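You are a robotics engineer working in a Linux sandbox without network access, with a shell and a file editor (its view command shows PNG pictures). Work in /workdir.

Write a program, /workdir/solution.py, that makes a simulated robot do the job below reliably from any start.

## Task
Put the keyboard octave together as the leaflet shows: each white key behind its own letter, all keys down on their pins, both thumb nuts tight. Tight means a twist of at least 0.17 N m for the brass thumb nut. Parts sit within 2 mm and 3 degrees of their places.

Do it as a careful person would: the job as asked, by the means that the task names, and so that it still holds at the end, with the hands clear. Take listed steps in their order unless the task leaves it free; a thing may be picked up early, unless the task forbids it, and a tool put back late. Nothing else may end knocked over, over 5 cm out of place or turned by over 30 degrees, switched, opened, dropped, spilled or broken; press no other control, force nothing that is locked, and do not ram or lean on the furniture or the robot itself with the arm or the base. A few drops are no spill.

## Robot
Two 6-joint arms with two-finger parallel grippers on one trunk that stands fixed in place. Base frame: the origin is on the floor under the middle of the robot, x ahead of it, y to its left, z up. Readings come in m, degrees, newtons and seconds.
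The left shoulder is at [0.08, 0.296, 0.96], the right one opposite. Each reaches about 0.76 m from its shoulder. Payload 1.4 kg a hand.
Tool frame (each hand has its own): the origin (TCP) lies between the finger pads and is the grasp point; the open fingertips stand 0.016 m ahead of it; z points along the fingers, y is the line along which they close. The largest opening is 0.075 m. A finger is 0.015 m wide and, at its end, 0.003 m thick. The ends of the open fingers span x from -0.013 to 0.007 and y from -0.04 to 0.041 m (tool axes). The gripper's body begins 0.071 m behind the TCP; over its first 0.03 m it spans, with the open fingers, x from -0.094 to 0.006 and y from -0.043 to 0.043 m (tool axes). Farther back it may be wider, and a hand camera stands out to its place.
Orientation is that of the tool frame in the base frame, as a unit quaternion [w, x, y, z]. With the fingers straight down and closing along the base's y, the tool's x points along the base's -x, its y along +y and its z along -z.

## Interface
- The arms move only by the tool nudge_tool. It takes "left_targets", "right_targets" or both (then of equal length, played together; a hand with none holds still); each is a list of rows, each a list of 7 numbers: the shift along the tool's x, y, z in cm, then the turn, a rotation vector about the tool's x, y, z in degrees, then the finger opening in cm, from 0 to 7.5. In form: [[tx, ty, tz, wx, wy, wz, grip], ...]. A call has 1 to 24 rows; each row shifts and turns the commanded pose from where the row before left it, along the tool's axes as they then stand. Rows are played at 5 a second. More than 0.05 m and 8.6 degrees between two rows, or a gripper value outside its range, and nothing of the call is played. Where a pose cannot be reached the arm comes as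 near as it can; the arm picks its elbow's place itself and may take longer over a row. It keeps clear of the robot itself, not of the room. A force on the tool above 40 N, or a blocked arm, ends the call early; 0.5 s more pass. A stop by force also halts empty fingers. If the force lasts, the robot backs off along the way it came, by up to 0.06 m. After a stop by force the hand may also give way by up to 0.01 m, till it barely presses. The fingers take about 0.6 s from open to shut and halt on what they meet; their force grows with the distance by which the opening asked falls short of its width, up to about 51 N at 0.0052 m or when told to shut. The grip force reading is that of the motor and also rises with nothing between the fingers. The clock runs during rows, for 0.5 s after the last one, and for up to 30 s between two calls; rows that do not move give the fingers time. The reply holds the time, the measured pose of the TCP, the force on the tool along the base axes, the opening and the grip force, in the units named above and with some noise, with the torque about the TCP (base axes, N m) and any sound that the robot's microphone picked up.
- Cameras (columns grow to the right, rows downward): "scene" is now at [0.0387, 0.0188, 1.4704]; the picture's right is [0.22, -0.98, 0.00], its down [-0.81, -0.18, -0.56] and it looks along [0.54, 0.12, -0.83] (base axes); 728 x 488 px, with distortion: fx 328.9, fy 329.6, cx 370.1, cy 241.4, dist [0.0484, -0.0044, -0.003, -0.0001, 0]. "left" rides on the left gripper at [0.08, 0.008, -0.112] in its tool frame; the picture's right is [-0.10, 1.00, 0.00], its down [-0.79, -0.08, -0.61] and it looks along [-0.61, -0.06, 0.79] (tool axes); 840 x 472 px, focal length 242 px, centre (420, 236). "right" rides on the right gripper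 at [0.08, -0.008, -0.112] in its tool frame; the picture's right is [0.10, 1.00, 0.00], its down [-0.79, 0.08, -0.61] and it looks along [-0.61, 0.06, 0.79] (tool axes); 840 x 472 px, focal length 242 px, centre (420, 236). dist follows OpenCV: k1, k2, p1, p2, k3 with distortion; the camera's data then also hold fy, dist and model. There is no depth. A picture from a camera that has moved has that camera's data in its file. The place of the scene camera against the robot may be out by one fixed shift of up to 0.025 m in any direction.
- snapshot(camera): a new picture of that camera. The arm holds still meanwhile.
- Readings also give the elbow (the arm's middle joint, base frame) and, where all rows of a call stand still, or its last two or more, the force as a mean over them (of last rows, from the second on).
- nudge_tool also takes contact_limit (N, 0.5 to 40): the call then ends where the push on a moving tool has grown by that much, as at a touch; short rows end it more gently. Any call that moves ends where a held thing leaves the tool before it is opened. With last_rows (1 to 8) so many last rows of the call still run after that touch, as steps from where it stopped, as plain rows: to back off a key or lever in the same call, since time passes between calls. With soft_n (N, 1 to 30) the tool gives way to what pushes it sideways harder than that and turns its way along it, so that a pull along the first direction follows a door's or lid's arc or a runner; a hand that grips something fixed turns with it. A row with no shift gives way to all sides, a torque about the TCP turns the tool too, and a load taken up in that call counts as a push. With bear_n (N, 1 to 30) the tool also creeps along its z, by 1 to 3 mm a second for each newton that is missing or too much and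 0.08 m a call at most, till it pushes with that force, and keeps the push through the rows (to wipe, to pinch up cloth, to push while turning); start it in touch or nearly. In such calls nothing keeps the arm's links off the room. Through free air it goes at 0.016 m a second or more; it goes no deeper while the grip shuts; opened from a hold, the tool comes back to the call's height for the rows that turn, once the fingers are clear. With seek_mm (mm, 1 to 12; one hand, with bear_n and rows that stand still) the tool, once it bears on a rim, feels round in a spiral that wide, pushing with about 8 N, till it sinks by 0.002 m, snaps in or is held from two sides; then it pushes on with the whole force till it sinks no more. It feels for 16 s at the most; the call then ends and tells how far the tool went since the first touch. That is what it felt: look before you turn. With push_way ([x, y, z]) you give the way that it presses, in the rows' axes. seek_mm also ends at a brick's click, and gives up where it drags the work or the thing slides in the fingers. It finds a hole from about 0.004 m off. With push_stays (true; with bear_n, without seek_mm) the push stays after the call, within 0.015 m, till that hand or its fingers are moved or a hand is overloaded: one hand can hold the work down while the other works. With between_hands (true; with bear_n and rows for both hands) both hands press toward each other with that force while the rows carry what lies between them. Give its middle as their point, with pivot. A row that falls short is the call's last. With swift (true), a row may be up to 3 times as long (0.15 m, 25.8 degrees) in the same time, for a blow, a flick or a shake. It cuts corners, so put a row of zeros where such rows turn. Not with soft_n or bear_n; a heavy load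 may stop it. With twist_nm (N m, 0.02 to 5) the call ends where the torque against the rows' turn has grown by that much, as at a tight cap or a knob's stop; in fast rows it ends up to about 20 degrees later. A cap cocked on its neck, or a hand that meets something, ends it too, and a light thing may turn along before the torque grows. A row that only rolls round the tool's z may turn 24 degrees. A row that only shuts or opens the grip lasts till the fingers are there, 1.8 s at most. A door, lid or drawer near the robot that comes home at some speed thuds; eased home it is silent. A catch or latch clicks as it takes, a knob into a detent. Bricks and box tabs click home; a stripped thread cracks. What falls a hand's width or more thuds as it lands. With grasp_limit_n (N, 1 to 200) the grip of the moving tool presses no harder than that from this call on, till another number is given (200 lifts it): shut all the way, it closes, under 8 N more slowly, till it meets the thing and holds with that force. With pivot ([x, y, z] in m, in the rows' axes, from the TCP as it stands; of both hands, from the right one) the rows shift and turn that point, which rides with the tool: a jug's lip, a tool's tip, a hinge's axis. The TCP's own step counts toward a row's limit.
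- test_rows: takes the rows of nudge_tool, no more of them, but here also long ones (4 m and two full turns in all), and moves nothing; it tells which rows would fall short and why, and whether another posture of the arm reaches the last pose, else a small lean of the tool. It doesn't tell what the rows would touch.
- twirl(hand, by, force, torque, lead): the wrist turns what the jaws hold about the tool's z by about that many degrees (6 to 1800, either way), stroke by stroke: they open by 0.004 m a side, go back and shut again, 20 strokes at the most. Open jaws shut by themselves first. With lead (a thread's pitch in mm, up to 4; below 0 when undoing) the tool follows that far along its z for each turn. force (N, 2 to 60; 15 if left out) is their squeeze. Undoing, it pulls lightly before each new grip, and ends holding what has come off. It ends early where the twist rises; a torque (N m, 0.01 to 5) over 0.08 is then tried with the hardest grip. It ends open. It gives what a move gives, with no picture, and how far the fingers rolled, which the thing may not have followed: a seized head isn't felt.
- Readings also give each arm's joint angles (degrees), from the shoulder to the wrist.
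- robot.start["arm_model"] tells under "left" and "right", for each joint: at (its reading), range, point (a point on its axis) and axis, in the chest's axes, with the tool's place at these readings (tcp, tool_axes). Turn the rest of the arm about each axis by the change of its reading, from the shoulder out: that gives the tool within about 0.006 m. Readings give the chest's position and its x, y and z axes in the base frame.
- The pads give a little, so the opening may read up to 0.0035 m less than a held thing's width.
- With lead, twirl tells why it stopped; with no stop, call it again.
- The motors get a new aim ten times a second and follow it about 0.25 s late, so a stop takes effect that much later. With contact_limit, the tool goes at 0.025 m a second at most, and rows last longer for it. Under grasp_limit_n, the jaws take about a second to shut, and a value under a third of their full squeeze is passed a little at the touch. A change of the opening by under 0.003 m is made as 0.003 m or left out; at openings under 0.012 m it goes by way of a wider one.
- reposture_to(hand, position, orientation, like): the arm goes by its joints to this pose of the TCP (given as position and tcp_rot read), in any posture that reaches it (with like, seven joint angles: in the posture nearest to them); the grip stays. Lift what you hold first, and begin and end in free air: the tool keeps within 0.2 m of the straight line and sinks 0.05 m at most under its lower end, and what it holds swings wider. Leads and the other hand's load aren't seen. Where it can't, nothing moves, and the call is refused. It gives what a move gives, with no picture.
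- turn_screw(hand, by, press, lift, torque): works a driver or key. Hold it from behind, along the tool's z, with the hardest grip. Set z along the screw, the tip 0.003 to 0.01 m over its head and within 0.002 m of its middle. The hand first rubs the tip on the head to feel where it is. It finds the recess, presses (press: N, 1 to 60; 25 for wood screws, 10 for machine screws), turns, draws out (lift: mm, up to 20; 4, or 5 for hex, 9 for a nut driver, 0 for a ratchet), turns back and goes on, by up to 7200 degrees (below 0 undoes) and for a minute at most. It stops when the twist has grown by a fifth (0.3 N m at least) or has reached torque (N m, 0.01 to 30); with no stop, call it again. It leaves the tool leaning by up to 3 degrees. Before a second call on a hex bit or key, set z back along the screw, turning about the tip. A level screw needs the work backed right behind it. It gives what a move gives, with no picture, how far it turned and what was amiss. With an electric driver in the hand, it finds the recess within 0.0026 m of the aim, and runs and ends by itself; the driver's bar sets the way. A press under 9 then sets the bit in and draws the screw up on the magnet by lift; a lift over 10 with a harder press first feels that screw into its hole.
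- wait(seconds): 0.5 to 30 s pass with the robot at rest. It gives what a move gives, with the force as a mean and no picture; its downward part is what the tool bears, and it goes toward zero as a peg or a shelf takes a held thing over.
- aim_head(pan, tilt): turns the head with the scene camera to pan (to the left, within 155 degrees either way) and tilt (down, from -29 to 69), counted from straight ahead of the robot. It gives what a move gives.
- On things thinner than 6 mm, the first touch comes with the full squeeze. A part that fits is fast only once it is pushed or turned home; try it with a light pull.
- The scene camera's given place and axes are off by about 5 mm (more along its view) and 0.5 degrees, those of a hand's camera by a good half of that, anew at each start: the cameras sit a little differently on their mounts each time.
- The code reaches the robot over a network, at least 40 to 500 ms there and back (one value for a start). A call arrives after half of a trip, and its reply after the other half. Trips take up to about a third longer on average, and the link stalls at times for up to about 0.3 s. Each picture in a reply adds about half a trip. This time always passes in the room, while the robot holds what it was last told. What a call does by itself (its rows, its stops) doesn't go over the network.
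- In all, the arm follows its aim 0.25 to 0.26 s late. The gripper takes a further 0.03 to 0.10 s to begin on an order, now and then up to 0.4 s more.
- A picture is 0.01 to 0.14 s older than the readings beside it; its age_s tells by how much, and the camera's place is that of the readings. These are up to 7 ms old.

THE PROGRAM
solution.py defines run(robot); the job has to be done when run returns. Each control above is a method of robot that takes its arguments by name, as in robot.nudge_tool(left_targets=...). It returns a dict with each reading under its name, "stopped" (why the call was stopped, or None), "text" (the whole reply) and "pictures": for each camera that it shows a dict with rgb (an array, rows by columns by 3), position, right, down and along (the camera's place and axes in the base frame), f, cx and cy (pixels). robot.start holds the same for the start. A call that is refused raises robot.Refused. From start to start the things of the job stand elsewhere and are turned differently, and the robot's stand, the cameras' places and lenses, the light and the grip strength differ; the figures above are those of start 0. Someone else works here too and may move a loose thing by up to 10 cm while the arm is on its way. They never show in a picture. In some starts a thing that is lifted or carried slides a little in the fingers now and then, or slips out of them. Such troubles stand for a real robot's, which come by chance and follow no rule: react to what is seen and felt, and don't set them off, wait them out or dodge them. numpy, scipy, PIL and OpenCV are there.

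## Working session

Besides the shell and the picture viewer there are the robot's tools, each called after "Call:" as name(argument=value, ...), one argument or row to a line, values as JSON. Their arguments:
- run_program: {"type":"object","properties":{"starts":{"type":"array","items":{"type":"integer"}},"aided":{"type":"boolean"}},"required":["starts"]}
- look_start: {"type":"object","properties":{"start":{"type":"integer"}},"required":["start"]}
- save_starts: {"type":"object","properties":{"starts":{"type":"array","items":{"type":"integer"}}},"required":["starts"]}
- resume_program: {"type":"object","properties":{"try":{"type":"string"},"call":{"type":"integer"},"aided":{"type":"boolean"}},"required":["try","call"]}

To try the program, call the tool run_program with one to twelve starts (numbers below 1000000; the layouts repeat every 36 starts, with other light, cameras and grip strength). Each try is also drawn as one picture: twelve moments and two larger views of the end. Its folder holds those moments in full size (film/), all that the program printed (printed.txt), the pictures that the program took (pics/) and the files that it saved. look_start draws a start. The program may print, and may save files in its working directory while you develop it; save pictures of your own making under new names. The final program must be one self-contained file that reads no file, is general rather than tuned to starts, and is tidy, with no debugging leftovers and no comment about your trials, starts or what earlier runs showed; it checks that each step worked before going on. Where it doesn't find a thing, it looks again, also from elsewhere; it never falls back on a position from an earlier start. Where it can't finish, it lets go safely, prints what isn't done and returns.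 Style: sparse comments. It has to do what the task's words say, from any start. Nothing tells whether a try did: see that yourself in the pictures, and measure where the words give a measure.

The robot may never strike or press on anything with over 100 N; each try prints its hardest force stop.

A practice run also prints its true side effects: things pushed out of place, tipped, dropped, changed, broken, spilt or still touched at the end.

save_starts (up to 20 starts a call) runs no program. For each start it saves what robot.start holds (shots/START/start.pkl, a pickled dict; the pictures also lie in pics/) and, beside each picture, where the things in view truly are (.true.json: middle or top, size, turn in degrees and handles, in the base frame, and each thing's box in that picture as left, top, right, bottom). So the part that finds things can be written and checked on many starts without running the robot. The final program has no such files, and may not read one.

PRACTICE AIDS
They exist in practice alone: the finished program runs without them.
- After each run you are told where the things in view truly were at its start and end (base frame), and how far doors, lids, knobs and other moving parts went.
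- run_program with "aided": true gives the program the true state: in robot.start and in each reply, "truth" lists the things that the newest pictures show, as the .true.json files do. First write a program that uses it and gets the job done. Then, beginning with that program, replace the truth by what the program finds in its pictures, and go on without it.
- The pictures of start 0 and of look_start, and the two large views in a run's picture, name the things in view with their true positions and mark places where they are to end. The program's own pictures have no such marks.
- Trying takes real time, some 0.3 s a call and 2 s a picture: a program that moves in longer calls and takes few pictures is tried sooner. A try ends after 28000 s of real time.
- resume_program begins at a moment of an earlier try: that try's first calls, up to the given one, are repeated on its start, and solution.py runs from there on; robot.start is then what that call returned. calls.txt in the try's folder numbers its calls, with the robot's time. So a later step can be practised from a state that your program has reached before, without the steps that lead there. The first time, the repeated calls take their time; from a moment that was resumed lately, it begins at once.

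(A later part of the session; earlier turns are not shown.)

Call:
look_start(
  start=4,
)

```text
t: 0.0
left_position: [0.2825, 0.2747, 0.9612]
left_tcp_rot: [0.002, 0.002, 1.0, -0.004]
left_force: [-1.1, 0.5, -1.3]
left_moment: [-0.03, -0.03, -0.01]
left_opening: 0.075
left_grip_force: 0.1
left_joint angles: [5.2, -1.0, 0.0, 109.8, 70.9, 89.5, 5.0]
left_elbow: [0.075, 0.2991, 1.224]
right_position: [0.3039, -0.3851, 0.9872]
right_tcp_rot: [-0.009, 0.003, 1.0, -0.003]
right_force: [1.2, 0.1, 0.2]
right_moment: [-0.02, 0.05, 0.03]
right_opening: 0.075
right_grip_force: 0.1
right_joint angles: [-16.2, 6.9, 0.0, 95.8, 78.2, 90.6, -15.7]
right_elbow: [0.11, -0.314, 1.222]
chest position: [-0.0001, 0.0001, 0.9599]
chest axes: [[1.0, 0.0, 0.0], [0.0, 1.0, 0.0], [0.0, 0.0, 1.0]]
head pan, tilt: [14.9, 64.0]
pictures: runs/003_start4/pics/000_scene.png, runs/003_start4/pics/000_right.png, runs/003_start4/pics/000_left.png
```

View /workdir/runs/003_start4/pics/000_scene.png

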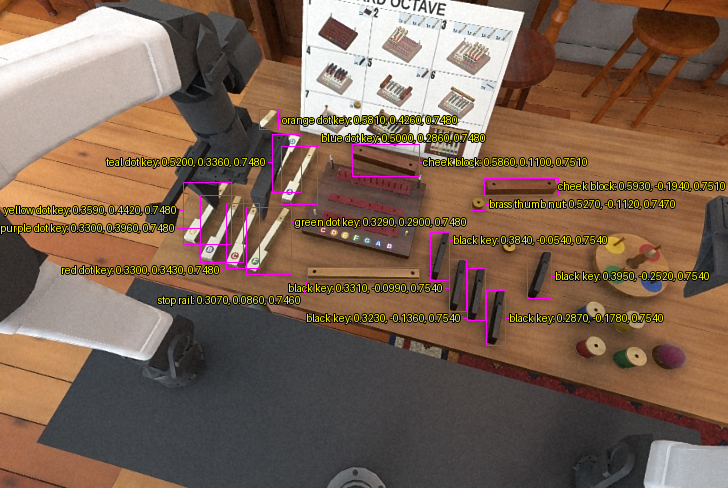

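```bash
cd /workdir; python3 -c "
import json,glob,pickle
import numpy as np
for s in range(38):
    th={}
    for c in ['scene','left','right']:
        for t in json.load(open(f'shots/{s}/pics/000_{c}.true.json'))['things']:
            th[(t['name'],tuple(t['centre']))]=t
    d=pickle.load(open(f'shots/{s}/start.pkl','rb'))
    o=[]
    for k,t in sorted(th.items()):
        n=t['name'].split()[0]
        if n in('cheek','brass','stop','orange','teal') or n not in ('black','blue','green','purple','red','yellow'): o.append('%s(%.2f,%.2f,%d)'%(t['name'][:3],t['centre'][0],t['centre'][1],t['yaw']))
    print(s,len(th),set(t['foot_top_z'][0] for t in th.values()),d['chest position'][2],' '.join(o))
"
python3 -c "
from PIL import Image
for k in range(2):
    W=Image.new('RGB',(546*3,366*4))
    for i in range(12):
        W.paste(Image.open(f'/workdir/shots/{12+k*12+i}/pics/000_scene.png').resize((546,366)),((i%3)*546,(i//3)*366))
    W.save(f'/tmp/m{k}.png')
"
```

```text
0 16 {0.74} 0.9599 bra(0.61,-0.15,-90) che(0.56,-0.27,-80) che(0.71,-0.19,8) ora(0.68,0.43,-81) sto(0.42,0.15,-90) tea(0.68,0.34,-85)
1 16 {0.74} 0.96 bra(0.56,-0.25,-119) che(0.63,-0.12,-112) che(0.74,-0.27,138) ora(0.70,0.38,-112) sto(0.43,0.06,-77) tea(0.66,0.28,-86)
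2 16 {0.74} 0.96 bra(0.50,-0.30,-97) che(0.50,-0.21,-65) che(0.66,-0.39,-1) ora(0.58,0.27,-94) sto(0.34,-0.01,101) tea(0.54,0.19,-90)
3 16 {0.74} 0.9601 bra(0.58,-0.27,-179) che(0.66,-0.19,-90) che(0.66,-0.10,-92) ora(0.69,0.38,-100) sto(0.41,0.09,-94) tea(0.75,0.29,-82)
4 16 {0.74} 0.9599 bra(0.53,-0.11,-120) che(0.59,0.11,175) che(0.59,-0.19,16) ora(0.58,0.43,-106) sto(0.31,0.09,-76) tea(0.52,0.34,86)
5 16 {0.74} 0.9602 bra(0.43,-0.22,-104) che(0.50,-0.04,-94) che(0.51,-0.13,-89) ora(0.52,0.40,-94) sto(0.24,0.15,80) tea(0.51,0.35,-94)
6 16 {0.74} 0.96 bra(0.60,-0.35,-70) che(0.51,-0.20,-76) che(0.65,-0.43,95) ora(0.62,0.24,-70) sto(0.35,-0.05,-77) tea(0.54,0.18,-91)
7 16 {0.74} 0.9599 bra(0.41,-0.28,-71) che(0.52,-0.17,-107) che(0.65,-0.35,-159) ora(0.57,0.30,-97) sto(0.29,0.04,-70) tea(0.49,0.25,-90)
8 16 {0.74} 0.96 bra(0.55,-0.23,-102) che(0.58,-0.11,-91) che(0.60,-0.05,99) ora(0.66,0.42,-108) sto(0.35,0.13,-97) tea(0.61,0.35,-84)
9 16 {0.74} 0.9602 bra(0.51,-0.28,-108) che(0.58,-0.21,-80) che(0.64,-0.04,173) ora(0.63,0.32,-78) sto(0.33,0.03,85) tea(0.55,0.25,-93)
10 16 {0.74} 0.9601 bra(0.50,-0.32,-87) che(0.59,-0.19,-87) che(0.61,-0.24,-88) ora(0.63,0.25,-93) sto(0.39,-0.06,105) tea(0.60,0.20,-89)
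11 16 {0.74} 0.9599 bra(0.55,-0.26,-107) che(0.62,-0.19,-90) che(0.67,-0.25,-94) ora(0.67,0.26,-83) sto(0.42,-0.05,-99) tea(0.68,0.20,-90)
12 16 {0.74} 0.9601 bra(0.42,-0.30,-94) che(0.50,-0.24,-96) che(0.65,-0.33,-73) ora(0.52,0.27,-110) sto(0.28,-0.01,-94) tea(0.52,0.18,-89)
13 16 {0.74} 0.9601 bra(0.55,-0.31,-92) che(0.60,-0.20,-71) che(0.68,-0.29,-97) ora(0.66,0.29,-103) sto(0.47,-0.06,-95) tea(0.66,0.19,-95)
14 16 {0.74} 0.9601 bra(0.52,-0.30,-118) che(0.58,-0.19,-55) che(0.74,-0.34,32) key(0.55,0.02,-90) ora(0.62,0.30,-98) sto(0.38,0.04,-110)
15 16 {0.74} 0.9601 bra(0.59,-0.23,-53) che(0.56,-0.33,-91) che(0.64,-0.11,-102) ora(0.71,0.35,-86) sto(0.42,0.04,-98) tea(0.65,0.30,-92)
16 16 {0.74} 0.9602 bra(0.56,-0.22,-74) che(0.64,-0.09,-89) che(0.70,-0.25,10) ora(0.67,0.39,-111) sto(0.43,0.04,118) tea(0.65,0.29,-93)
17 16 {0.74} 0.96 bra(0.44,-0.31,-98) che(0.47,-0.20,-112) che(0.57,-0.38,-84) ora(0.61,0.31,-94) sto(0.28,0.05,109) tea(0.51,0.24,-88)
18 16 {0.74} 0.9602 bra(0.47,-0.23,-102) che(0.58,-0.05,-87) che(0.62,-0.19,162) ora(0.56,0.40,-90) sto(0.35,0.15,-79) tea(0.57,0.34,-98)
19 16 {0.74} 0.96 bra(0.55,-0.43,-83) che(0.54,-0.27,-94) che(0.59,-0.33,-80) ora(0.58,0.19,-93) sto(0.31,-0.08,-86) tea(0.56,0.14,-83)
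20 16 {0.74} 0.9599 bra(0.48,-0.27,-84) che(0.53,-0.10,-100) che(0.64,-0.26,-154) ora(0.58,0.36,-87) sto(0.33,0.04,73) tea(0.56,0.30,-87)
21 16 {0.74} 0.96 bra(0.57,-0.19,-80) che(0.45,0.09,15) che(0.66,-0.14,37) ora(0.74,0.36,-109) sto(0.38,-0.01,94) tea(0.66,0.29,-90)
22 16 {0.74} 0.9599 bra(0.56,-0.25,-112) che(0.52,-0.31,-84) che(0.64,-0.21,-2) ora(0.65,0.21,-75) sto(0.32,-0.08,-93) tea(0.55,0.14,-94)
23 16 {0.74} 0.9601 bra(0.58,-0.28,-118) che(0.59,-0.20,-86) che(0.67,-0.40,-8) ora(0.60,0.24,-94) sto(0.38,-0.06,-79) tea(0.61,0.19,-90)
24 16 {0.74} 0.96 bra(0.41,-0.20,131) che(0.48,-0.15,-95) che(0.54,-0.33,-97) ora(0.51,0.37,-88) sto(0.31,0.05,-90) tea(0.52,0.28,-94)
25 16 {0.74} 0.9598 bra(0.45,-0.33,-102) che(0.51,-0.23,-68) che(0.67,-0.36,-50) ora(0.51,0.30,-109) sto(0.25,-0.03,-89) tea(0.50,0.20,-94)
26 16 {0.74} 0.9599 bra(0.51,-0.34,-55) che(0.60,-0.19,106) che(0.61,-0.27,-99) ora(0.64,0.24,88) sto(0.37,-0.01,-106) tea(0.60,0.19,-92)
27 16 {0.74} 0.96 bra(0.60,-0.35,-75) che(0.64,-0.43,-89) che(0.73,-0.14,173) ora(0.70,0.26,-105) sto(0.45,-0.05,-74) tea(0.68,0.19,-90)
28 16 {0.74} 0.9601 bra(0.61,-0.28,-95) che(0.54,-0.21,-81) che(0.63,-0.02,-5) ora(0.56,0.30,-90) sto(0.38,0.02,-89) tea(0.56,0.25,-89)
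29 16 {0.74} 0.96 bra(0.64,-0.40,-95) che(0.58,-0.33,-80) che(0.60,-0.25,-90) ora(0.71,0.22,86) sto(0.41,-0.06,-96) tea(0.61,0.14,-90)
30 16 {0.74} 0.96 bra(0.42,-0.37,-94) che(0.46,-0.21,-97) che(0.48,-0.27,100) ora(0.49,0.29,-65) sto(0.26,-0.04,-90) tea(0.50,0.19,-94)
31 16 {0.74} 0.96 bra(0.58,-0.35,-99) che(0.63,-0.28,-93) che(0.65,-0.19,-80) ora(0.65,0.29,-84) sto(0.45,-0.01,104) tea(0.67,0.19,-94)
32 16 {0.74} 0.9601 bra(0.51,-0.22,-120) che(0.67,-0.13,78) che(0.77,-0.20,88) ora(0.61,0.44,-106) sto(0.39,0.10,-71) tea(0.58,0.33,-90)
33 16 {0.74} 0.9599 bra(0.50,-0.13,-94) che(0.58,-0.04,-91) che(0.67,-0.20,-170) ora(0.68,0.42,-88) sto(0.39,0.12,-98) tea(0.63,0.35,-94)
34 16 {0.74} 0.9599 bra(0.43,-0.30,-121) che(0.48,-0.15,-93) che(0.58,-0.23,-91) ora(0.54,0.31,-81) sto(0.29,0.01,-100) tea(0.53,0.23,-86)
35 16 {0.74} 0.9598 bra(0.60,-0.33,-109) che(0.51,-0.45,85) che(0.56,-0.25,78) ora(0.61,0.28,-88) sto(0.31,-0.04,94) tea(0.57,0.20,-89)
36 16 {0.74} 0.9601 bra(0.61,-0.15,-90) che(0.56,-0.27,-80) che(0.71,-0.19,8) ora(0.68,0.43,-81) sto(0.42,0.15,-90) tea(0.68,0.34,-85)
37 16 {0.74} 0.9601 bra(0.56,-0.25,-119) che(0.63,-0.12,-112) che(0.74,-0.27,138) ora(0.70,0.38,-112) sto(0.43,0.06,-77) tea(0.66,0.28,-86)
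```

View /tmp/m1.png

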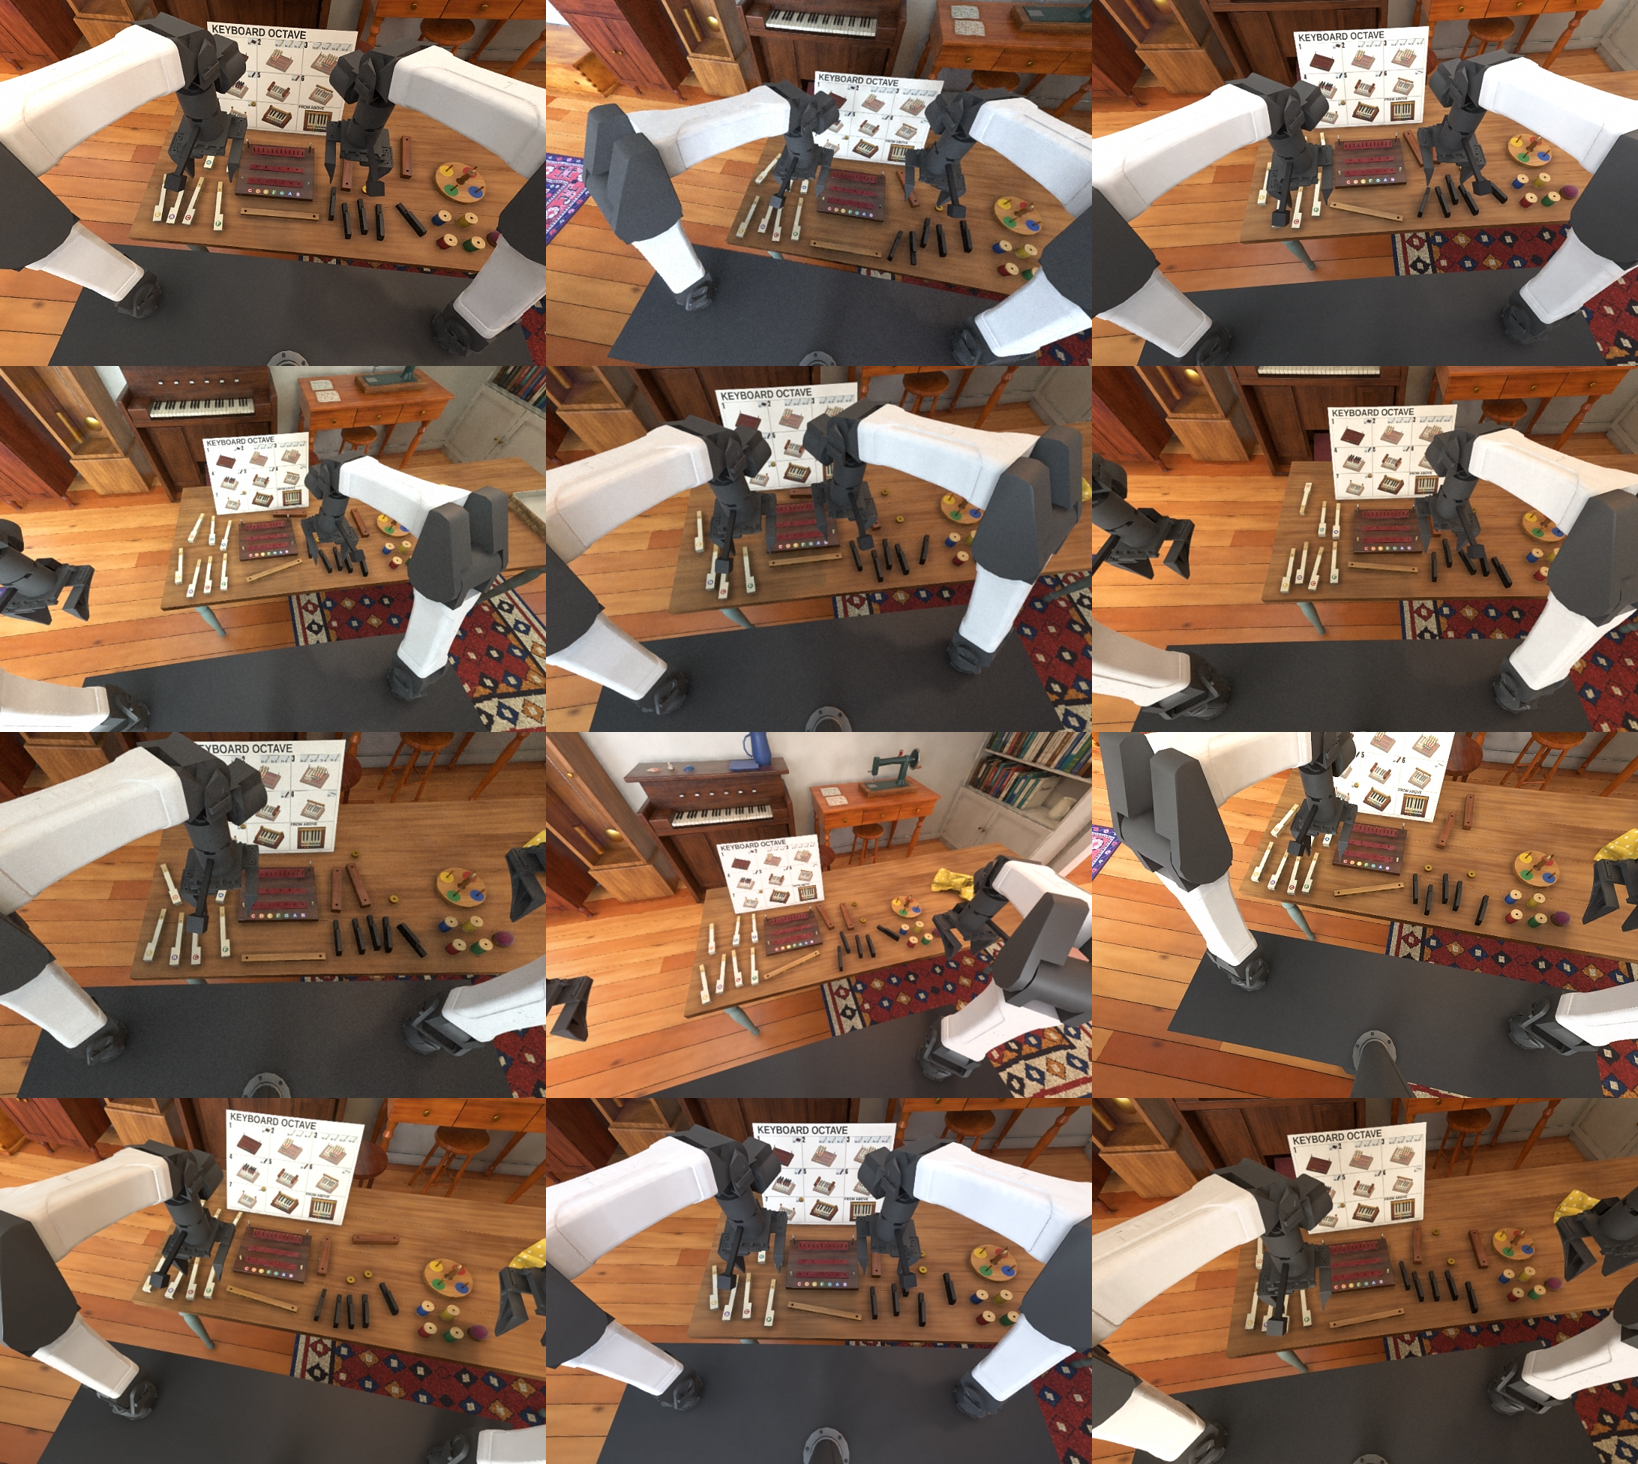

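```bash
mkdir -p /workdir/dev; cd /workdir; grep -o '{"name": "key frame[^}]*}' shots/14/pics/*.true.json | head -2
cat > dev/lib0.py <<'EOF'
import numpy as np, time, pickle, os
from scipy.spatial.transform import Rotation as Rot
def q2R(q): return Rot.from_quat([q[1],q[2],q[3],q[0]]).as_matrix()
def R2q(R):
    q=Rot.from_matrix(R).as_quat(); return [q[3],q[0],q[1],q[2]]
def rv(v): return Rot.from_rotvec(v).as_matrix()
def logR(R): return Rot.from_matrix(R).as_rotvec()
def Rz(a): return rv([0,0,np.radians(a)])
def Ry(a): return rv([0,np.radians(a),0])
def Rx(a): return rv([np.radians(a),0,0])
DOWN=np.diag([-1.,1,-1])
def ori(yaw,tilt): return Rz(yaw)@Ry(-tilt)@DOWN
J=[0,1,3,4,5,6]
class Kin:
    def __init__(s,m,chest):
        s.at=np.array(m['at'])[J]; s.rng=np.array(m['range'])[J]
        s.pt=np.array(m['point'])[J]+chest; s.ax=np.array(m['axis'],float)[J]; s.ax/=np.linalg.norm(s.ax,axis=1)[:,None]
        s.tcp=np.array(m['tcp'])+chest
        u,_,vt=np.linalg.svd(np.array(m['tool_axes']).T); s.R=u@vt
    def fk(s,q,jac=False):
        R=np.eye(3);t=np.zeros(3);A=[];P=[]
        for i in range(6):
            A.append(R@s.ax[i]);P.append(R@s.pt[i]+t)
            r=rv(s.ax[i]*np.radians(q[i]-s.at[i])); t=t+R@(s.pt[i]-r@s.pt[i]); R=R@r
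        p=R@s.tcp+t
        if jac:
            A=np.array(A);P=np.array(P)
            return p,R@s.R,np.vstack([np.cross(A,p-P).T,A.T])
        return p,R@s.R
    def ik(s,p,R,q0=None):
        q=np.array(s.at if q0 is None else q0,float)
        for i in range(60):
            pp,RR,Jm=s.fk(q,True)
            e=np.r_[p-pp,0.2*logR(R@RR.T)]; Jm[3:]*=0.2
            if np.linalg.norm(e)<1e-5: break
            d=np.linalg.solve(Jm.T@Jm+1e-5*np.eye(6),Jm.T@e); d*=min(1,0.4/np.abs(d).max())
            q=np.clip(q+np.degrees(d),s.rng[:,0],s.rng[:,1])
        return q,np.linalg.norm(e)
class Arm:
    def __init__(s,robot,h):
        s.r=robot;s.h=h;st=robot.start
        s.kin=Kin(st['arm_model'][h],np.array(st['chest position'])) if 'arm_model' in st else None
        s.read(st); s.cp=s.p.copy(); s.cR=s.R.copy(); s.g=s.open*100
    def read(s,r):
        h=s.h; s.last=r
        s.p=np.array(r[h+'_position']); s.R=q2R(r[h+'_tcp_rot']); s.open=r[h+'_opening']; s.f=np.array(r[h+'_force']); s.q=np.array(r[h+'_joint angles'])[J]
    def rows(s,p,R,g=None,step=0.03,astep=7,n=None):
        if g is not None: s.g=g
        g=min(7.5,s.g)
        w=logR(s.cR.T@R); d=p-s.cp
        if n is None: n=int(max(1,np.ceil(np.linalg.norm(d)/step),np.ceil(np.degrees(np.linalg.norm(w))/astep)))
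        out=[]
        for i in range(n):
            out.append([*(100*s.cR.T@d/n),*np.degrees(w/n),g]); s.cR=s.cR@rv(w/n)
        s.cp=np.array(p,float); s.cR=R.copy()
        return [[float(x) for x in r] for r in out]
    def go(s,p,R,g=None,step=0.03,still=0,n=None,**kw):
        rows=s.rows(np.array(p,float),R,g,step,n=n)+[[0,0,0,0,0,0,float(min(7.5,s.g))]]*still
        for i in range(0,len(rows),24):
            t=time.time()
            r=s.r.nudge_tool(**{s.h+'_targets':rows[i:i+24]},**kw); s.read(r); s.dt=time.time()-t
            if r['stopped']: print('STOP',r['stopped']); break
        return r
    def rep(s,tag=''):
        print(tag,s.h,'t',s.last['t'],'cmd',s.cp.round(4),'err mm',((s.p-s.cp)*1000).round(1),'deg',np.degrees(logR(s.R@s.cR.T)).round(2),'F',s.f,'q',s.q,'open',s.open,'pics',list(s.last.get('pictures',{})),'dt %.1f'%s.dt)
EOF
cat > /tmp/t.py <<'EOF'
import sys; sys.path.insert(0,'/workdir/dev')
from lib0 import *
d=pickle.load(open('/workdir/shots/4/start.pkl','rb'))
for h in ['left','right']:
    k=Kin(d['arm_model'][h],np.array(d['chest position']))
    print(k.fk(k.at), q2R(d[h+'_tcp_rot']))
k=Kin(d['arm_model']['left'],np.array(d['chest position']))
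for z in (0.76,0.82,0.9):
  for tilt in (0,10,20,30,40,50,60):
    o=[]
    for r in np.arange(0.15,0.8,0.01):
        q,e=k.ik(np.array([0.06+r,0.3,z]),ori(0,tilt))
        if e<1e-4: o.append((r,q))
    print(z,tilt,o[0][0].round(2),o[0][1].round(),o[-1][0].round(2),o[-1][1].round())
EOF
python3 /tmp/t.py
```

```text
shots/14/pics/000_left.true.json:{"name": "key frame", "centre": [0.55, 0.02, 0.773], "size": [0.228, 0.181, 0.066], "yaw": -90.0, "tilt": 0, "foot_top_z": [0.74, 0.806], "box": [303, 216, 450, 310]}
shots/14/pics/000_right.true.json:{"name": "key frame", "centre": [0.55, 0.02, 0.773], "size": [0.228, 0.181, 0.066], "yaw": -90.0, "tilt": 0, "foot_top_z": [0.74, 0.806], "box": [408, 216, 544, 302]}
(array([0.2823, 0.2747, 0.961 ]), array([[-0.99999124,  0.00321173,  0.00268579],
       [ 0.00318797,  0.99995616, -0.0088039 ],
       [-0.00271395, -0.00879526, -0.99995764]])) [[-0.999984    0.0040159   0.0039839 ]
 [ 0.0039839   0.99996    -0.00800781]
 [-0.0040159  -0.00799181 -0.99996   ]]
(array([ 0.3038, -0.3849,  0.9872]), array([[-0.99981506,  0.00770435, -0.0176207 ],
       [ 0.00779588,  0.99995644, -0.00513172],
       [ 0.01758039, -0.00526814, -0.99983157]])) [[-0.99982002  0.00594541 -0.01801622]
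 [ 0.0060534   0.999964   -0.00594541]
 [ 0.01798022 -0.0060534  -0.99982002]]
0.76 0 0.15 [  0.  11. 153.  16.  90.   0.] 0.49 [ 0. 83. 19. 78. 90.  0.]
0.76 10 0.15 [  0.   2. 163.   6.  90.   0.] 0.53 [ 0. 79. 25. 65. 90.  0.]
0.76 20 0.15 [  0.  -7. 172.  -5.  90.   0.] 0.57 [ 0. 77. 30. 52. 90.  0.]
0.76 30 0.19 [  0.  -1. 173. -22.  90.   0.] 0.61 [ 0. 77. 33. 40. 90.  0.]
0.76 40 0.23 [  0.   9. 174. -43.  90.   0.] 0.65 [ 0. 80. 32. 28. 90.  0.]
0.76 50 0.26 [  0.  25. 175. -70.  90.   0.] 0.69 [ 0. 87. 23. 20. 90.  0.]
0.76 60 0.32 [  0.  39. 167. -86.  90.   0.] 0.72 [ 0. 92. 19.  9. 90.  0.]
0.82 0 0.15 [  0.  -4. 148.  36.  90.   0.] 0.48 [ 0. 73. 24. 82. 90.  0.]
0.82 10 0.15 [  0. -16. 156.  30.  90.   0.] 0.52 [ 0. 71. 28. 71. 90.  0.]
0.82 20 0.15 [  0. -29. 164.  25.  90.   0.] 0.56 [ 0. 69. 32. 58. 90.  0.]
0.82 30 0.15 [  0. -44. 171.  23.  90.   0.] 0.61 [ 0. 78. 17. 54. 90.  0.]
0.82 40 0.19 [  0. -38. 174.   4.  90.   0.] 0.65 [ 0. 77. 23. 39. 90.  0.]
0.82 50 0.25 [  0. -16. 174. -29.  90.   0.] 0.68 [ 0. 74. 36. 20. 90.  0.]
0.82 60 0.29 [  0.   5. 175. -60.  90.   0.] 0.72 [ 0. 83. 24. 13. 90.  0.]
0.9 0 0.15 [  0. -15. 136.  59.  90.   0.] 0.45 [ 0. 59. 35. 86. 90.  0.]
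0.9 10 0.15 [  0. -26. 142.  54.  90.   0.] 0.5 [ 0. 67. 19. 85. 90.  0.]
0.9 20 0.15 [  0. -38. 148.  50.  90.   0.] 0.54 [ 0. 62. 28. 70. 90.  0.]
0.9 30 0.15 [  0. -51. 154.  47.  90.   0.] 0.58 [ 0. 60. 35. 55. 90.  0.]
0.9 40 0.15 [  0. -65. 159.  46.  90.   0.] 0.63 [ 0. 66. 27. 47. 90.  0.]
0.9 50 0.15 [  0. -82. 165.  47.  90.   0.] 0.67 [ 0. 67. 31. 32. 90.  0.]
0.9 60 0.18 [  0. -87. 171.  36.  90.   0.] 0.71 [ 0. 73. 26. 21. 90.  0.]
```

```bash
cd /workdir; cat > solution.py <<'EOF'
import sys; sys.path.insert(0,'/workdir/dev')
from lib0 import *
def run(robot):
    print(os.getcwd(), [m for m in dir(robot) if not m.startswith('_')])
    L=Arm(robot,'left'); R=Arm(robot,'right')
    print(robot.start.get('truth'))
    r=R.go([0.25,-0.40,0.96],ori(0,0)); R.rep()
    print(r['text']); print(r.keys())
    def shot(a,tag):
        t=time.time(); s=robot.snapshot(camera=a.h); print(tag,'snap %.1f'%(time.time()-t),list(s.keys()),list(s['pictures']),[ (x['name'],x['centre'],x['yaw']) for x in s.get('truth',[]) if 'frame' in x['name'] or 'leaf' in x['name'] or 'nut' in x['name']])
        return s
    for p,o in [([0.50,0.13,0.98],ori(0,35)),([0.54,0.13,0.95],ori(0,40)),([0.54,0.13,1.02],ori(0,40)),([0.56,0.06,1.02],ori(0,40)),([0.56,0.2,1.02],ori(0,40)),([0.56,0.13,0.90],ori(0,40)),([0.48,0.13,0.9],ori(0,10)),([0.48,0.13,0.84],ori(0,10)),([0.44,0.13,0.83],ori(0,-10)),([0.40,0.13,0.81],ori(0,0)),([0.40,0.13,0.81],ori(0,30))]:
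        L.go(p,o); L.rep(); s=shot(L,'x')
    print(s['text'])
EOF
```

```text
(no output)
```

Call:
run_program(
  starts=[5],
  aided=true,
)

```text
start 5: the program ran to its end; ended at 19 s after 23 calls; force stops 0; side effects: none; picture: runs/004_start5/film.png
truly, at the start (base frame, m): red dot key middle [0.336, 0.336, 0.748], turned -90.0 degrees; orange dot key middle [0.522, 0.404, 0.748], turned -94.0 degrees; yellow dot key middle [0.323, 0.448, 0.748], turned -84.0 degrees; green dot key middle [0.323, 0.294, 0.748], turned -91.0 degrees; teal dot key middle [0.514, 0.349, 0.748], turned -94.0 degrees; blue dot key middle [0.518, 0.303, 0.748], turned -91.0 degrees; purple dot key middle [0.309, 0.396, 0.748], turned -91.0 degrees; black key middle [0.301, -0.04, 0.754], turned -91.0 degrees; black key middle [0.352, -0.076, 0.754], turned -94.0 degrees; black key middle [0.289, -0.133, 0.754], turned -79.0 degrees; black key middle [0.294, -0.173, 0.754], turned -89.0 degrees; black key middle [0.314, -0.253, 0.754], turned -67.0 degrees; cheek block middle [0.499, -0.044, 0.751], turned -94.0 degrees; cheek block middle [0.506, -0.134, 0.751], turned -89.0 degrees; stop rail middle [0.241, 0.147, 0.746], turned 80.0 degrees; brass thumb nut middle [0.432, -0.221, 0.747], turned -104.0 degrees
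truly, at the end (base frame, m): red dot key middle [0.336, 0.336, 0.748], turned -90.0 degrees; orange dot key middle [0.522, 0.404, 0.748], turned -94.0 degrees; yellow dot key middle [0.323, 0.448, 0.748], turned -84.0 degrees; green dot key middle [0.323, 0.294, 0.748], turned -91.0 degrees; teal dot key middle [0.514, 0.349, 0.748], turned -94.0 degrees; blue dot key middle [0.518, 0.303, 0.748], turned -91.0 degrees; purple dot key middle [0.309, 0.396, 0.748], turned -91.0 degrees; black key middle [0.301, -0.04, 0.754], turned -91.0 degrees; black key middle [0.352, -0.076, 0.754], turned -94.0 degrees; black key middle [0.289, -0.133, 0.754], turned -79.0 degrees; black key middle [0.294, -0.173, 0.754], turned -89.0 degrees; black key middle [0.314, -0.253, 0.754], turned -67.0 degrees; cheek block middle [0.499, -0.044, 0.751], turned -94.0 degrees; cheek block middle [0.506, -0.134, 0.751], turned -89.0 degrees; stop rail middle [0.241, 0.147, 0.746], turned 80.0 degrees; brass thumb nut middle [0.432, -0.221, 0.747], turned -104.0 degrees
[ 22.8  28.   66.1  45.7 103.5  18.2] open 0.0751 pics [] dt 0.5
x snap 0.6 ['stopped', 'text', 'taken', 'truth', 'pictures'] ['left'] [('brass thumb nut', [0.432, -0.221, 0.747], -104.0)]
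 left t 8.7 cmd [0.56 0.06 1.02] err mm [ 4.3 -2.7  8.5] deg [-1.74 -1.58 -1.24] F [-7.8  5.1 -5.3] q [ 29.   45.3  36.6  59.5 106.9  22.5] open 0.0751 pics [] dt 0.5
x snap 0.5 ['stopped', 'text', 'taken', 'truth', 'pictures'] ['left'] [('brass thumb nut', [0.432, -0.221, 0.747], -104.0)]
 left t 10.3 cmd [0.56 0.2  1.02] err mm [ -0.5   2.  -10.1] deg [0.57 2.04 1.79] F [ 9.1 -1.6  3.9] q [13.3 29.5 65.8 47.9 99.7 11.6] open 0.0751 pics [] dt 0.6
x snap 0.8 ['stopped', 'text', 'taken', 'truth', 'pictures'] ['left'] [('brass thumb nut', [0.432, -0.221, 0.747], -104.0)]
 left t 12.0 cmd [0.56 0.13 0.9 ] err mm [-4.1  1.4  6.1] deg [-0.22  1.21 -1.06] F [ 2.  -0.4  1.5] q [ 21.4  33.9  82.9  26.2 102.4  16.2] open 0.0751 pics [] dt 0.6
x snap 0.5 ['stopped', 'text', 'taken', 'truth', 'pictures'] ['left'] [('brass thumb nut', [0.432, -0.221, 0.747], -104.0)]
 left t 13.8 cmd [0.48 0.13 0.9 ] err mm [2.4 3.  2.8] deg [ 0.61 -1.36 -0.41] F [-9.9  3.4 -2.6] q [21.3 42.6 62.8 64.1 94.6 20.4] open 0.0751 pics [] dt 0.7
x snap 0.5 ['stopped', 'text', 'taken', 'truth', 'pictures'] ['left'] [('brass thumb nut', [0.432, -0.221, 0.747], -104.0)]
 left t 15.1 cmd [0.48 0.13 0.84] err mm [-0.2  3.1 13. ] deg [ 0.82 -0.1  -0.16] F [ 1.  -0.2  2.5] q [21.3 45.  70.  55.9 94.3 20.7] open 0.0751 pics [] dt 0.5
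x snap 0.5 ['stopped', 'text', 'taken', 'truth', 'pictures'] ['left'] [('brass thumb nut', [0.432, -0.221, 0.747], -104.0)]
 left t 16.3 cmd [0.44 0.13 0.83] err mm [ 8.1 -2.  -0.2] deg [ 0.44 -3.23 -0.27] F [-9.7  3.6 -0.6] q [21.  57.6 55.  74.  88.  20.7] open 0.0751 pics [] dt 0.5
x snap 0.8 ['stopped', 'text', 'taken', 'truth', 'pictures'] ['left'] [('brass thumb nut', [0.432, -0.221, 0.747], -104.0)]
 left t 17.5 cmd [0.4  0.13 0.81] err mm [-8.8  2.  -3. ] deg [ 0.23  3.21 -0.46] F [ 6.8 -2.6 -1.5] q [23.7 42.2 87.7 53.1 88.9 23.3] open 0.0751 pics [] dt 0.4
x snap 0.5 ['stopped', 'text', 'taken', 'truth', 'pictures'] ['left'] [('brass thumb nut', [0.432, -0.221, 0.747], -104.0)]
 left t 19.1 cmd [0.4  0.13 0.81] err mm [-11.9   3.1  -9.2] deg [ 0.87  4.46 -0.6 ] F [ 4.8 -2.6 -1.8] q [ 29.7  22.8 121.9  13.  102.7  26.3] open 0.0751 pics [] dt 0.6
x snap 0.6 ['stopped', 'text', 'taken', 'truth', 'pictures'] ['left'] [('brass thumb nut', [0.432, -0.221, 0.747], -104.0)]
taken
```

```bash
cd /workdir; ls runs/004_start5 runs/004_start5/pics; cut -c1-400 runs/004_start5/printed.txt | head -36; cat runs/004_start5/calls.txt | head -5 | cut -c1-300
python3 -c "
from PIL import Image
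import glob
f=sorted(glob.glob('runs/004_start5/pics/*_left.png'))
print(f)
W=Image.new('RGB',(840*2,472*3))
for i in range(6):
    W.paste(Image.open(f[i+1]).rotate(180),((i%2)*840,(i//2)*472))
W.save('/tmp/a.png')
W=Image.new('RGB',(840*2,472*3))
for i in range(len(f)-7):
    W.paste(Image.open(f[i+7]).rotate(180),((i%2)*840,(i//2)*472))
W.save('/tmp/b.png')
"
```

```text
runs/004_start5:
calls.txt
film
film.png
pics
printed.txt
solution.py

runs/004_start5/pics:
000_left.json
000_left.png
000_right.json
000_right.png
000_scene.json
000_scene.png
004_left.json
004_left.png
006_left.json
006_left.png
008_left.json
008_left.png
010_left.json
010_left.png
013_left.json
013_left.png
015_left.json
015_left.png
017_left.json
017_left.png
019_left.json
019_left.png
022_left.json
022_left.png
024_left.json
024_left.png
026_left.json
026_left.png
/workdir/runs/004_start5 ['Refused', 'start']
[{'name': 'red dot key', 'centre': [0.336, 0.336, 0.748], 'size': [0.022, 0.15, 0.016], 'yaw': -90.0, 'tilt': 0, 'foot_top_z': [0.74, 0.756]}, {'name': 'orange dot key', 'centre': [0.522, 0.404, 0.748], 'size': [0.022, 0.15, 0.016], 'yaw': -94.0, 'tilt': 0, 'foot_top_z': [0.74, 0.756]}, {'name': 'yellow dot key', 'centre': [0.323, 0.448, 0.748], 'size': [0.022, 0.15, 0.016], 'yaw': -84.0, 'tilt': 
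 right t 3.2 cmd [ 0.25 -0.4   0.96] err mm [-8.1  5.8 -1.4] deg [-0.11  1.03 -1.6 ] F [-4.5  1.5 -3.4] q [-22.5  -4.7 114.1  71.5  90.5 -20.9] open 0.0751 pics [] dt 1.2
t: 3.2
left_position: [0.3246, 0.2257, 0.9847]
left_tcp_rot: [0.003, 0.002, 1.0, -0.001]
left_force: [0.4, 0.5, 0.2]
left_moment: [-0.02, 0.0, -0.02]
left_opening: 0.0751
left_grip_force: 0.1
left_joint angles: [13.5, 9.5, 0.0, 93.1, 77.0, 89.9, 13.4]
left_elbow: [0.1221, 0.285, 1.22]
right_position: [0.2419, -0.3942, 0.9586]
right_tcp_rot: [-0.009, 0.014, 1.0, -0.001]
right_force: [-4.5, 1.5, -3.4]
right_moment: [0.08, 0.07, -0.07]
right_opening: 0.0751
right_grip_force: 0.0
right_joint angles: [-22.5, -4.7, 0.0, 114.1, 71.5, 90.5, -20.9]
right_elbow: [0.059, -0.2989, 1.2231]
right joints allow a turn about the tool's z of: [150.0, -100.0]
chest position: [-0.0, 0.0, 0.9602]
chest axes: [[1.0, 0.0, 0.0], [0.0, 1.0, 0.0], [0.0, 0.0, 1.0]]
head pan, tilt: [8.9, 62.8]
dict_keys(['stopped', 'text', 't', 'left_position', 'left_tcp_rot', 'left_force', 'left_moment', 'left_opening', 'left_grip_force', 'left_joint angles', 'left_elbow', 'right_position', 'right_tcp_rot', 'right_force', 'right_moment', 'right_opening', 'right_grip_force', 'right_joint angles', 'right_elbow', "right joints allow a turn about the tool's z of", 'chest position', 'chest axes', 'head pan,
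 left t 5.1 cmd [0.5  0.13 0.98] err mm [-14.5   5.6  -4.3] deg [ 0.28  3.06 -0.87] F [-7.   4.  -3.7] q [ 23.7  22.4  81.3  46.6 102.   19.5] open 0.0751 pics [] dt 0.8
x snap 1.0 ['stopped', 'text', 'taken', 'truth', 'pictures'] ['left'] [('brass thumb nut', [0.432, -0.221, 0.747], -104.0)]
 left t 6.2 cmd [0.54 0.13 0.95] err mm [-8.4 -3.3  8.2] deg [-0.97  1.21 -0.35] F [ 1.6 -1.4  2.8] q [ 23.   27.2  81.1  34.9 103.3  18.5] open 0.0751 pics [] dt 0.4
x snap 0.5 ['stopped', 'text', 'taken', 'truth', 'pictures'] ['left'] [('brass thumb nut', [0.432, -0.221, 0.747], -104.0)]
 left t 7.4 cmd [0.54 0.13 1.02] err mm [ 4.4 -6.4  6. ] deg [-1.84 -1.98 -0.3 ] F [-6.7  2.8 -3.2] q [ 22.8  28.   66.1  45.7 103.5  18.2] open 0.0751 pics [] dt 0.5
x snap 0.6 ['stopped', 'text', 'taken', 'truth', 'pictures'] ['left'] [('brass thumb nut', [0.432, -0.221, 0.747], -104.0)]
 left t 8.7 cmd [0.56 0.06 1.02] err mm [ 4.3 -2.7  8.5] deg [-1.74 -1.58 -1.24] F [-7.8  5.1 -5.3] q [ 29.   45.3  36.6  59.5 106.9  22.5] open 0.0751 pics [] dt 0.5
x snap 0.5 ['stopped', 'text', 'taken', 'truth', 'pictures'] ['left'] [('brass thumb nut', [0.432, -0.221, 0.747], -104.0)]
 left t 10.3 cmd [0.56 0.2  1.02] err mm [ -0.5   2.  -10.1] deg [0.57 2.04 1.79] F [ 9.1 -1.6  3.9] q [13.3 29.5 65.8 47.9 99.7 11.6] open 0.0751 pics [] dt 0.6
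x snap 0.8 ['stopped', 'text', 'taken', 'truth', 'pictures'] ['left'] [('brass thumb nut', [0.432, -0.221, 0.747], -104.0)]
 left t 12.0 cmd [0.56 0.13 0.9 ] err mm [-4.1  1.4  6.1] deg [-0.22  1.21 -1.06] F [ 2.  -0.4  1.5] q [ 21.4  33.9  82.9  26.2 102.4  16.2] open 0.0751 pics [] dt 0.6
1 3.2 s nudge_tool
2 5.1 s nudge_tool
3 5.2 s snapshot
4 6.2 s nudge_tool
5 6.2 s snapshot
['runs/004_start5/pics/000_left.png', 'runs/004_start5/pics/004_left.png', 'runs/004_start5/pics/006_left.png', 'runs/004_start5/pics/008_left.png', 'runs/004_start5/pics/010_left.png', 'runs/004_start5/pics/013_left.png', 'runs/004_start5/pics/015_left.png', 'runs/004_start5/pics/017_left.png', 'runs/004_start5/pics/019_left.png', 'runs/004_start5/pics/022_left.png', 'runs/004_start5/pics/024_left.png', 'runs/004_start5/pics/026_left.png']
```

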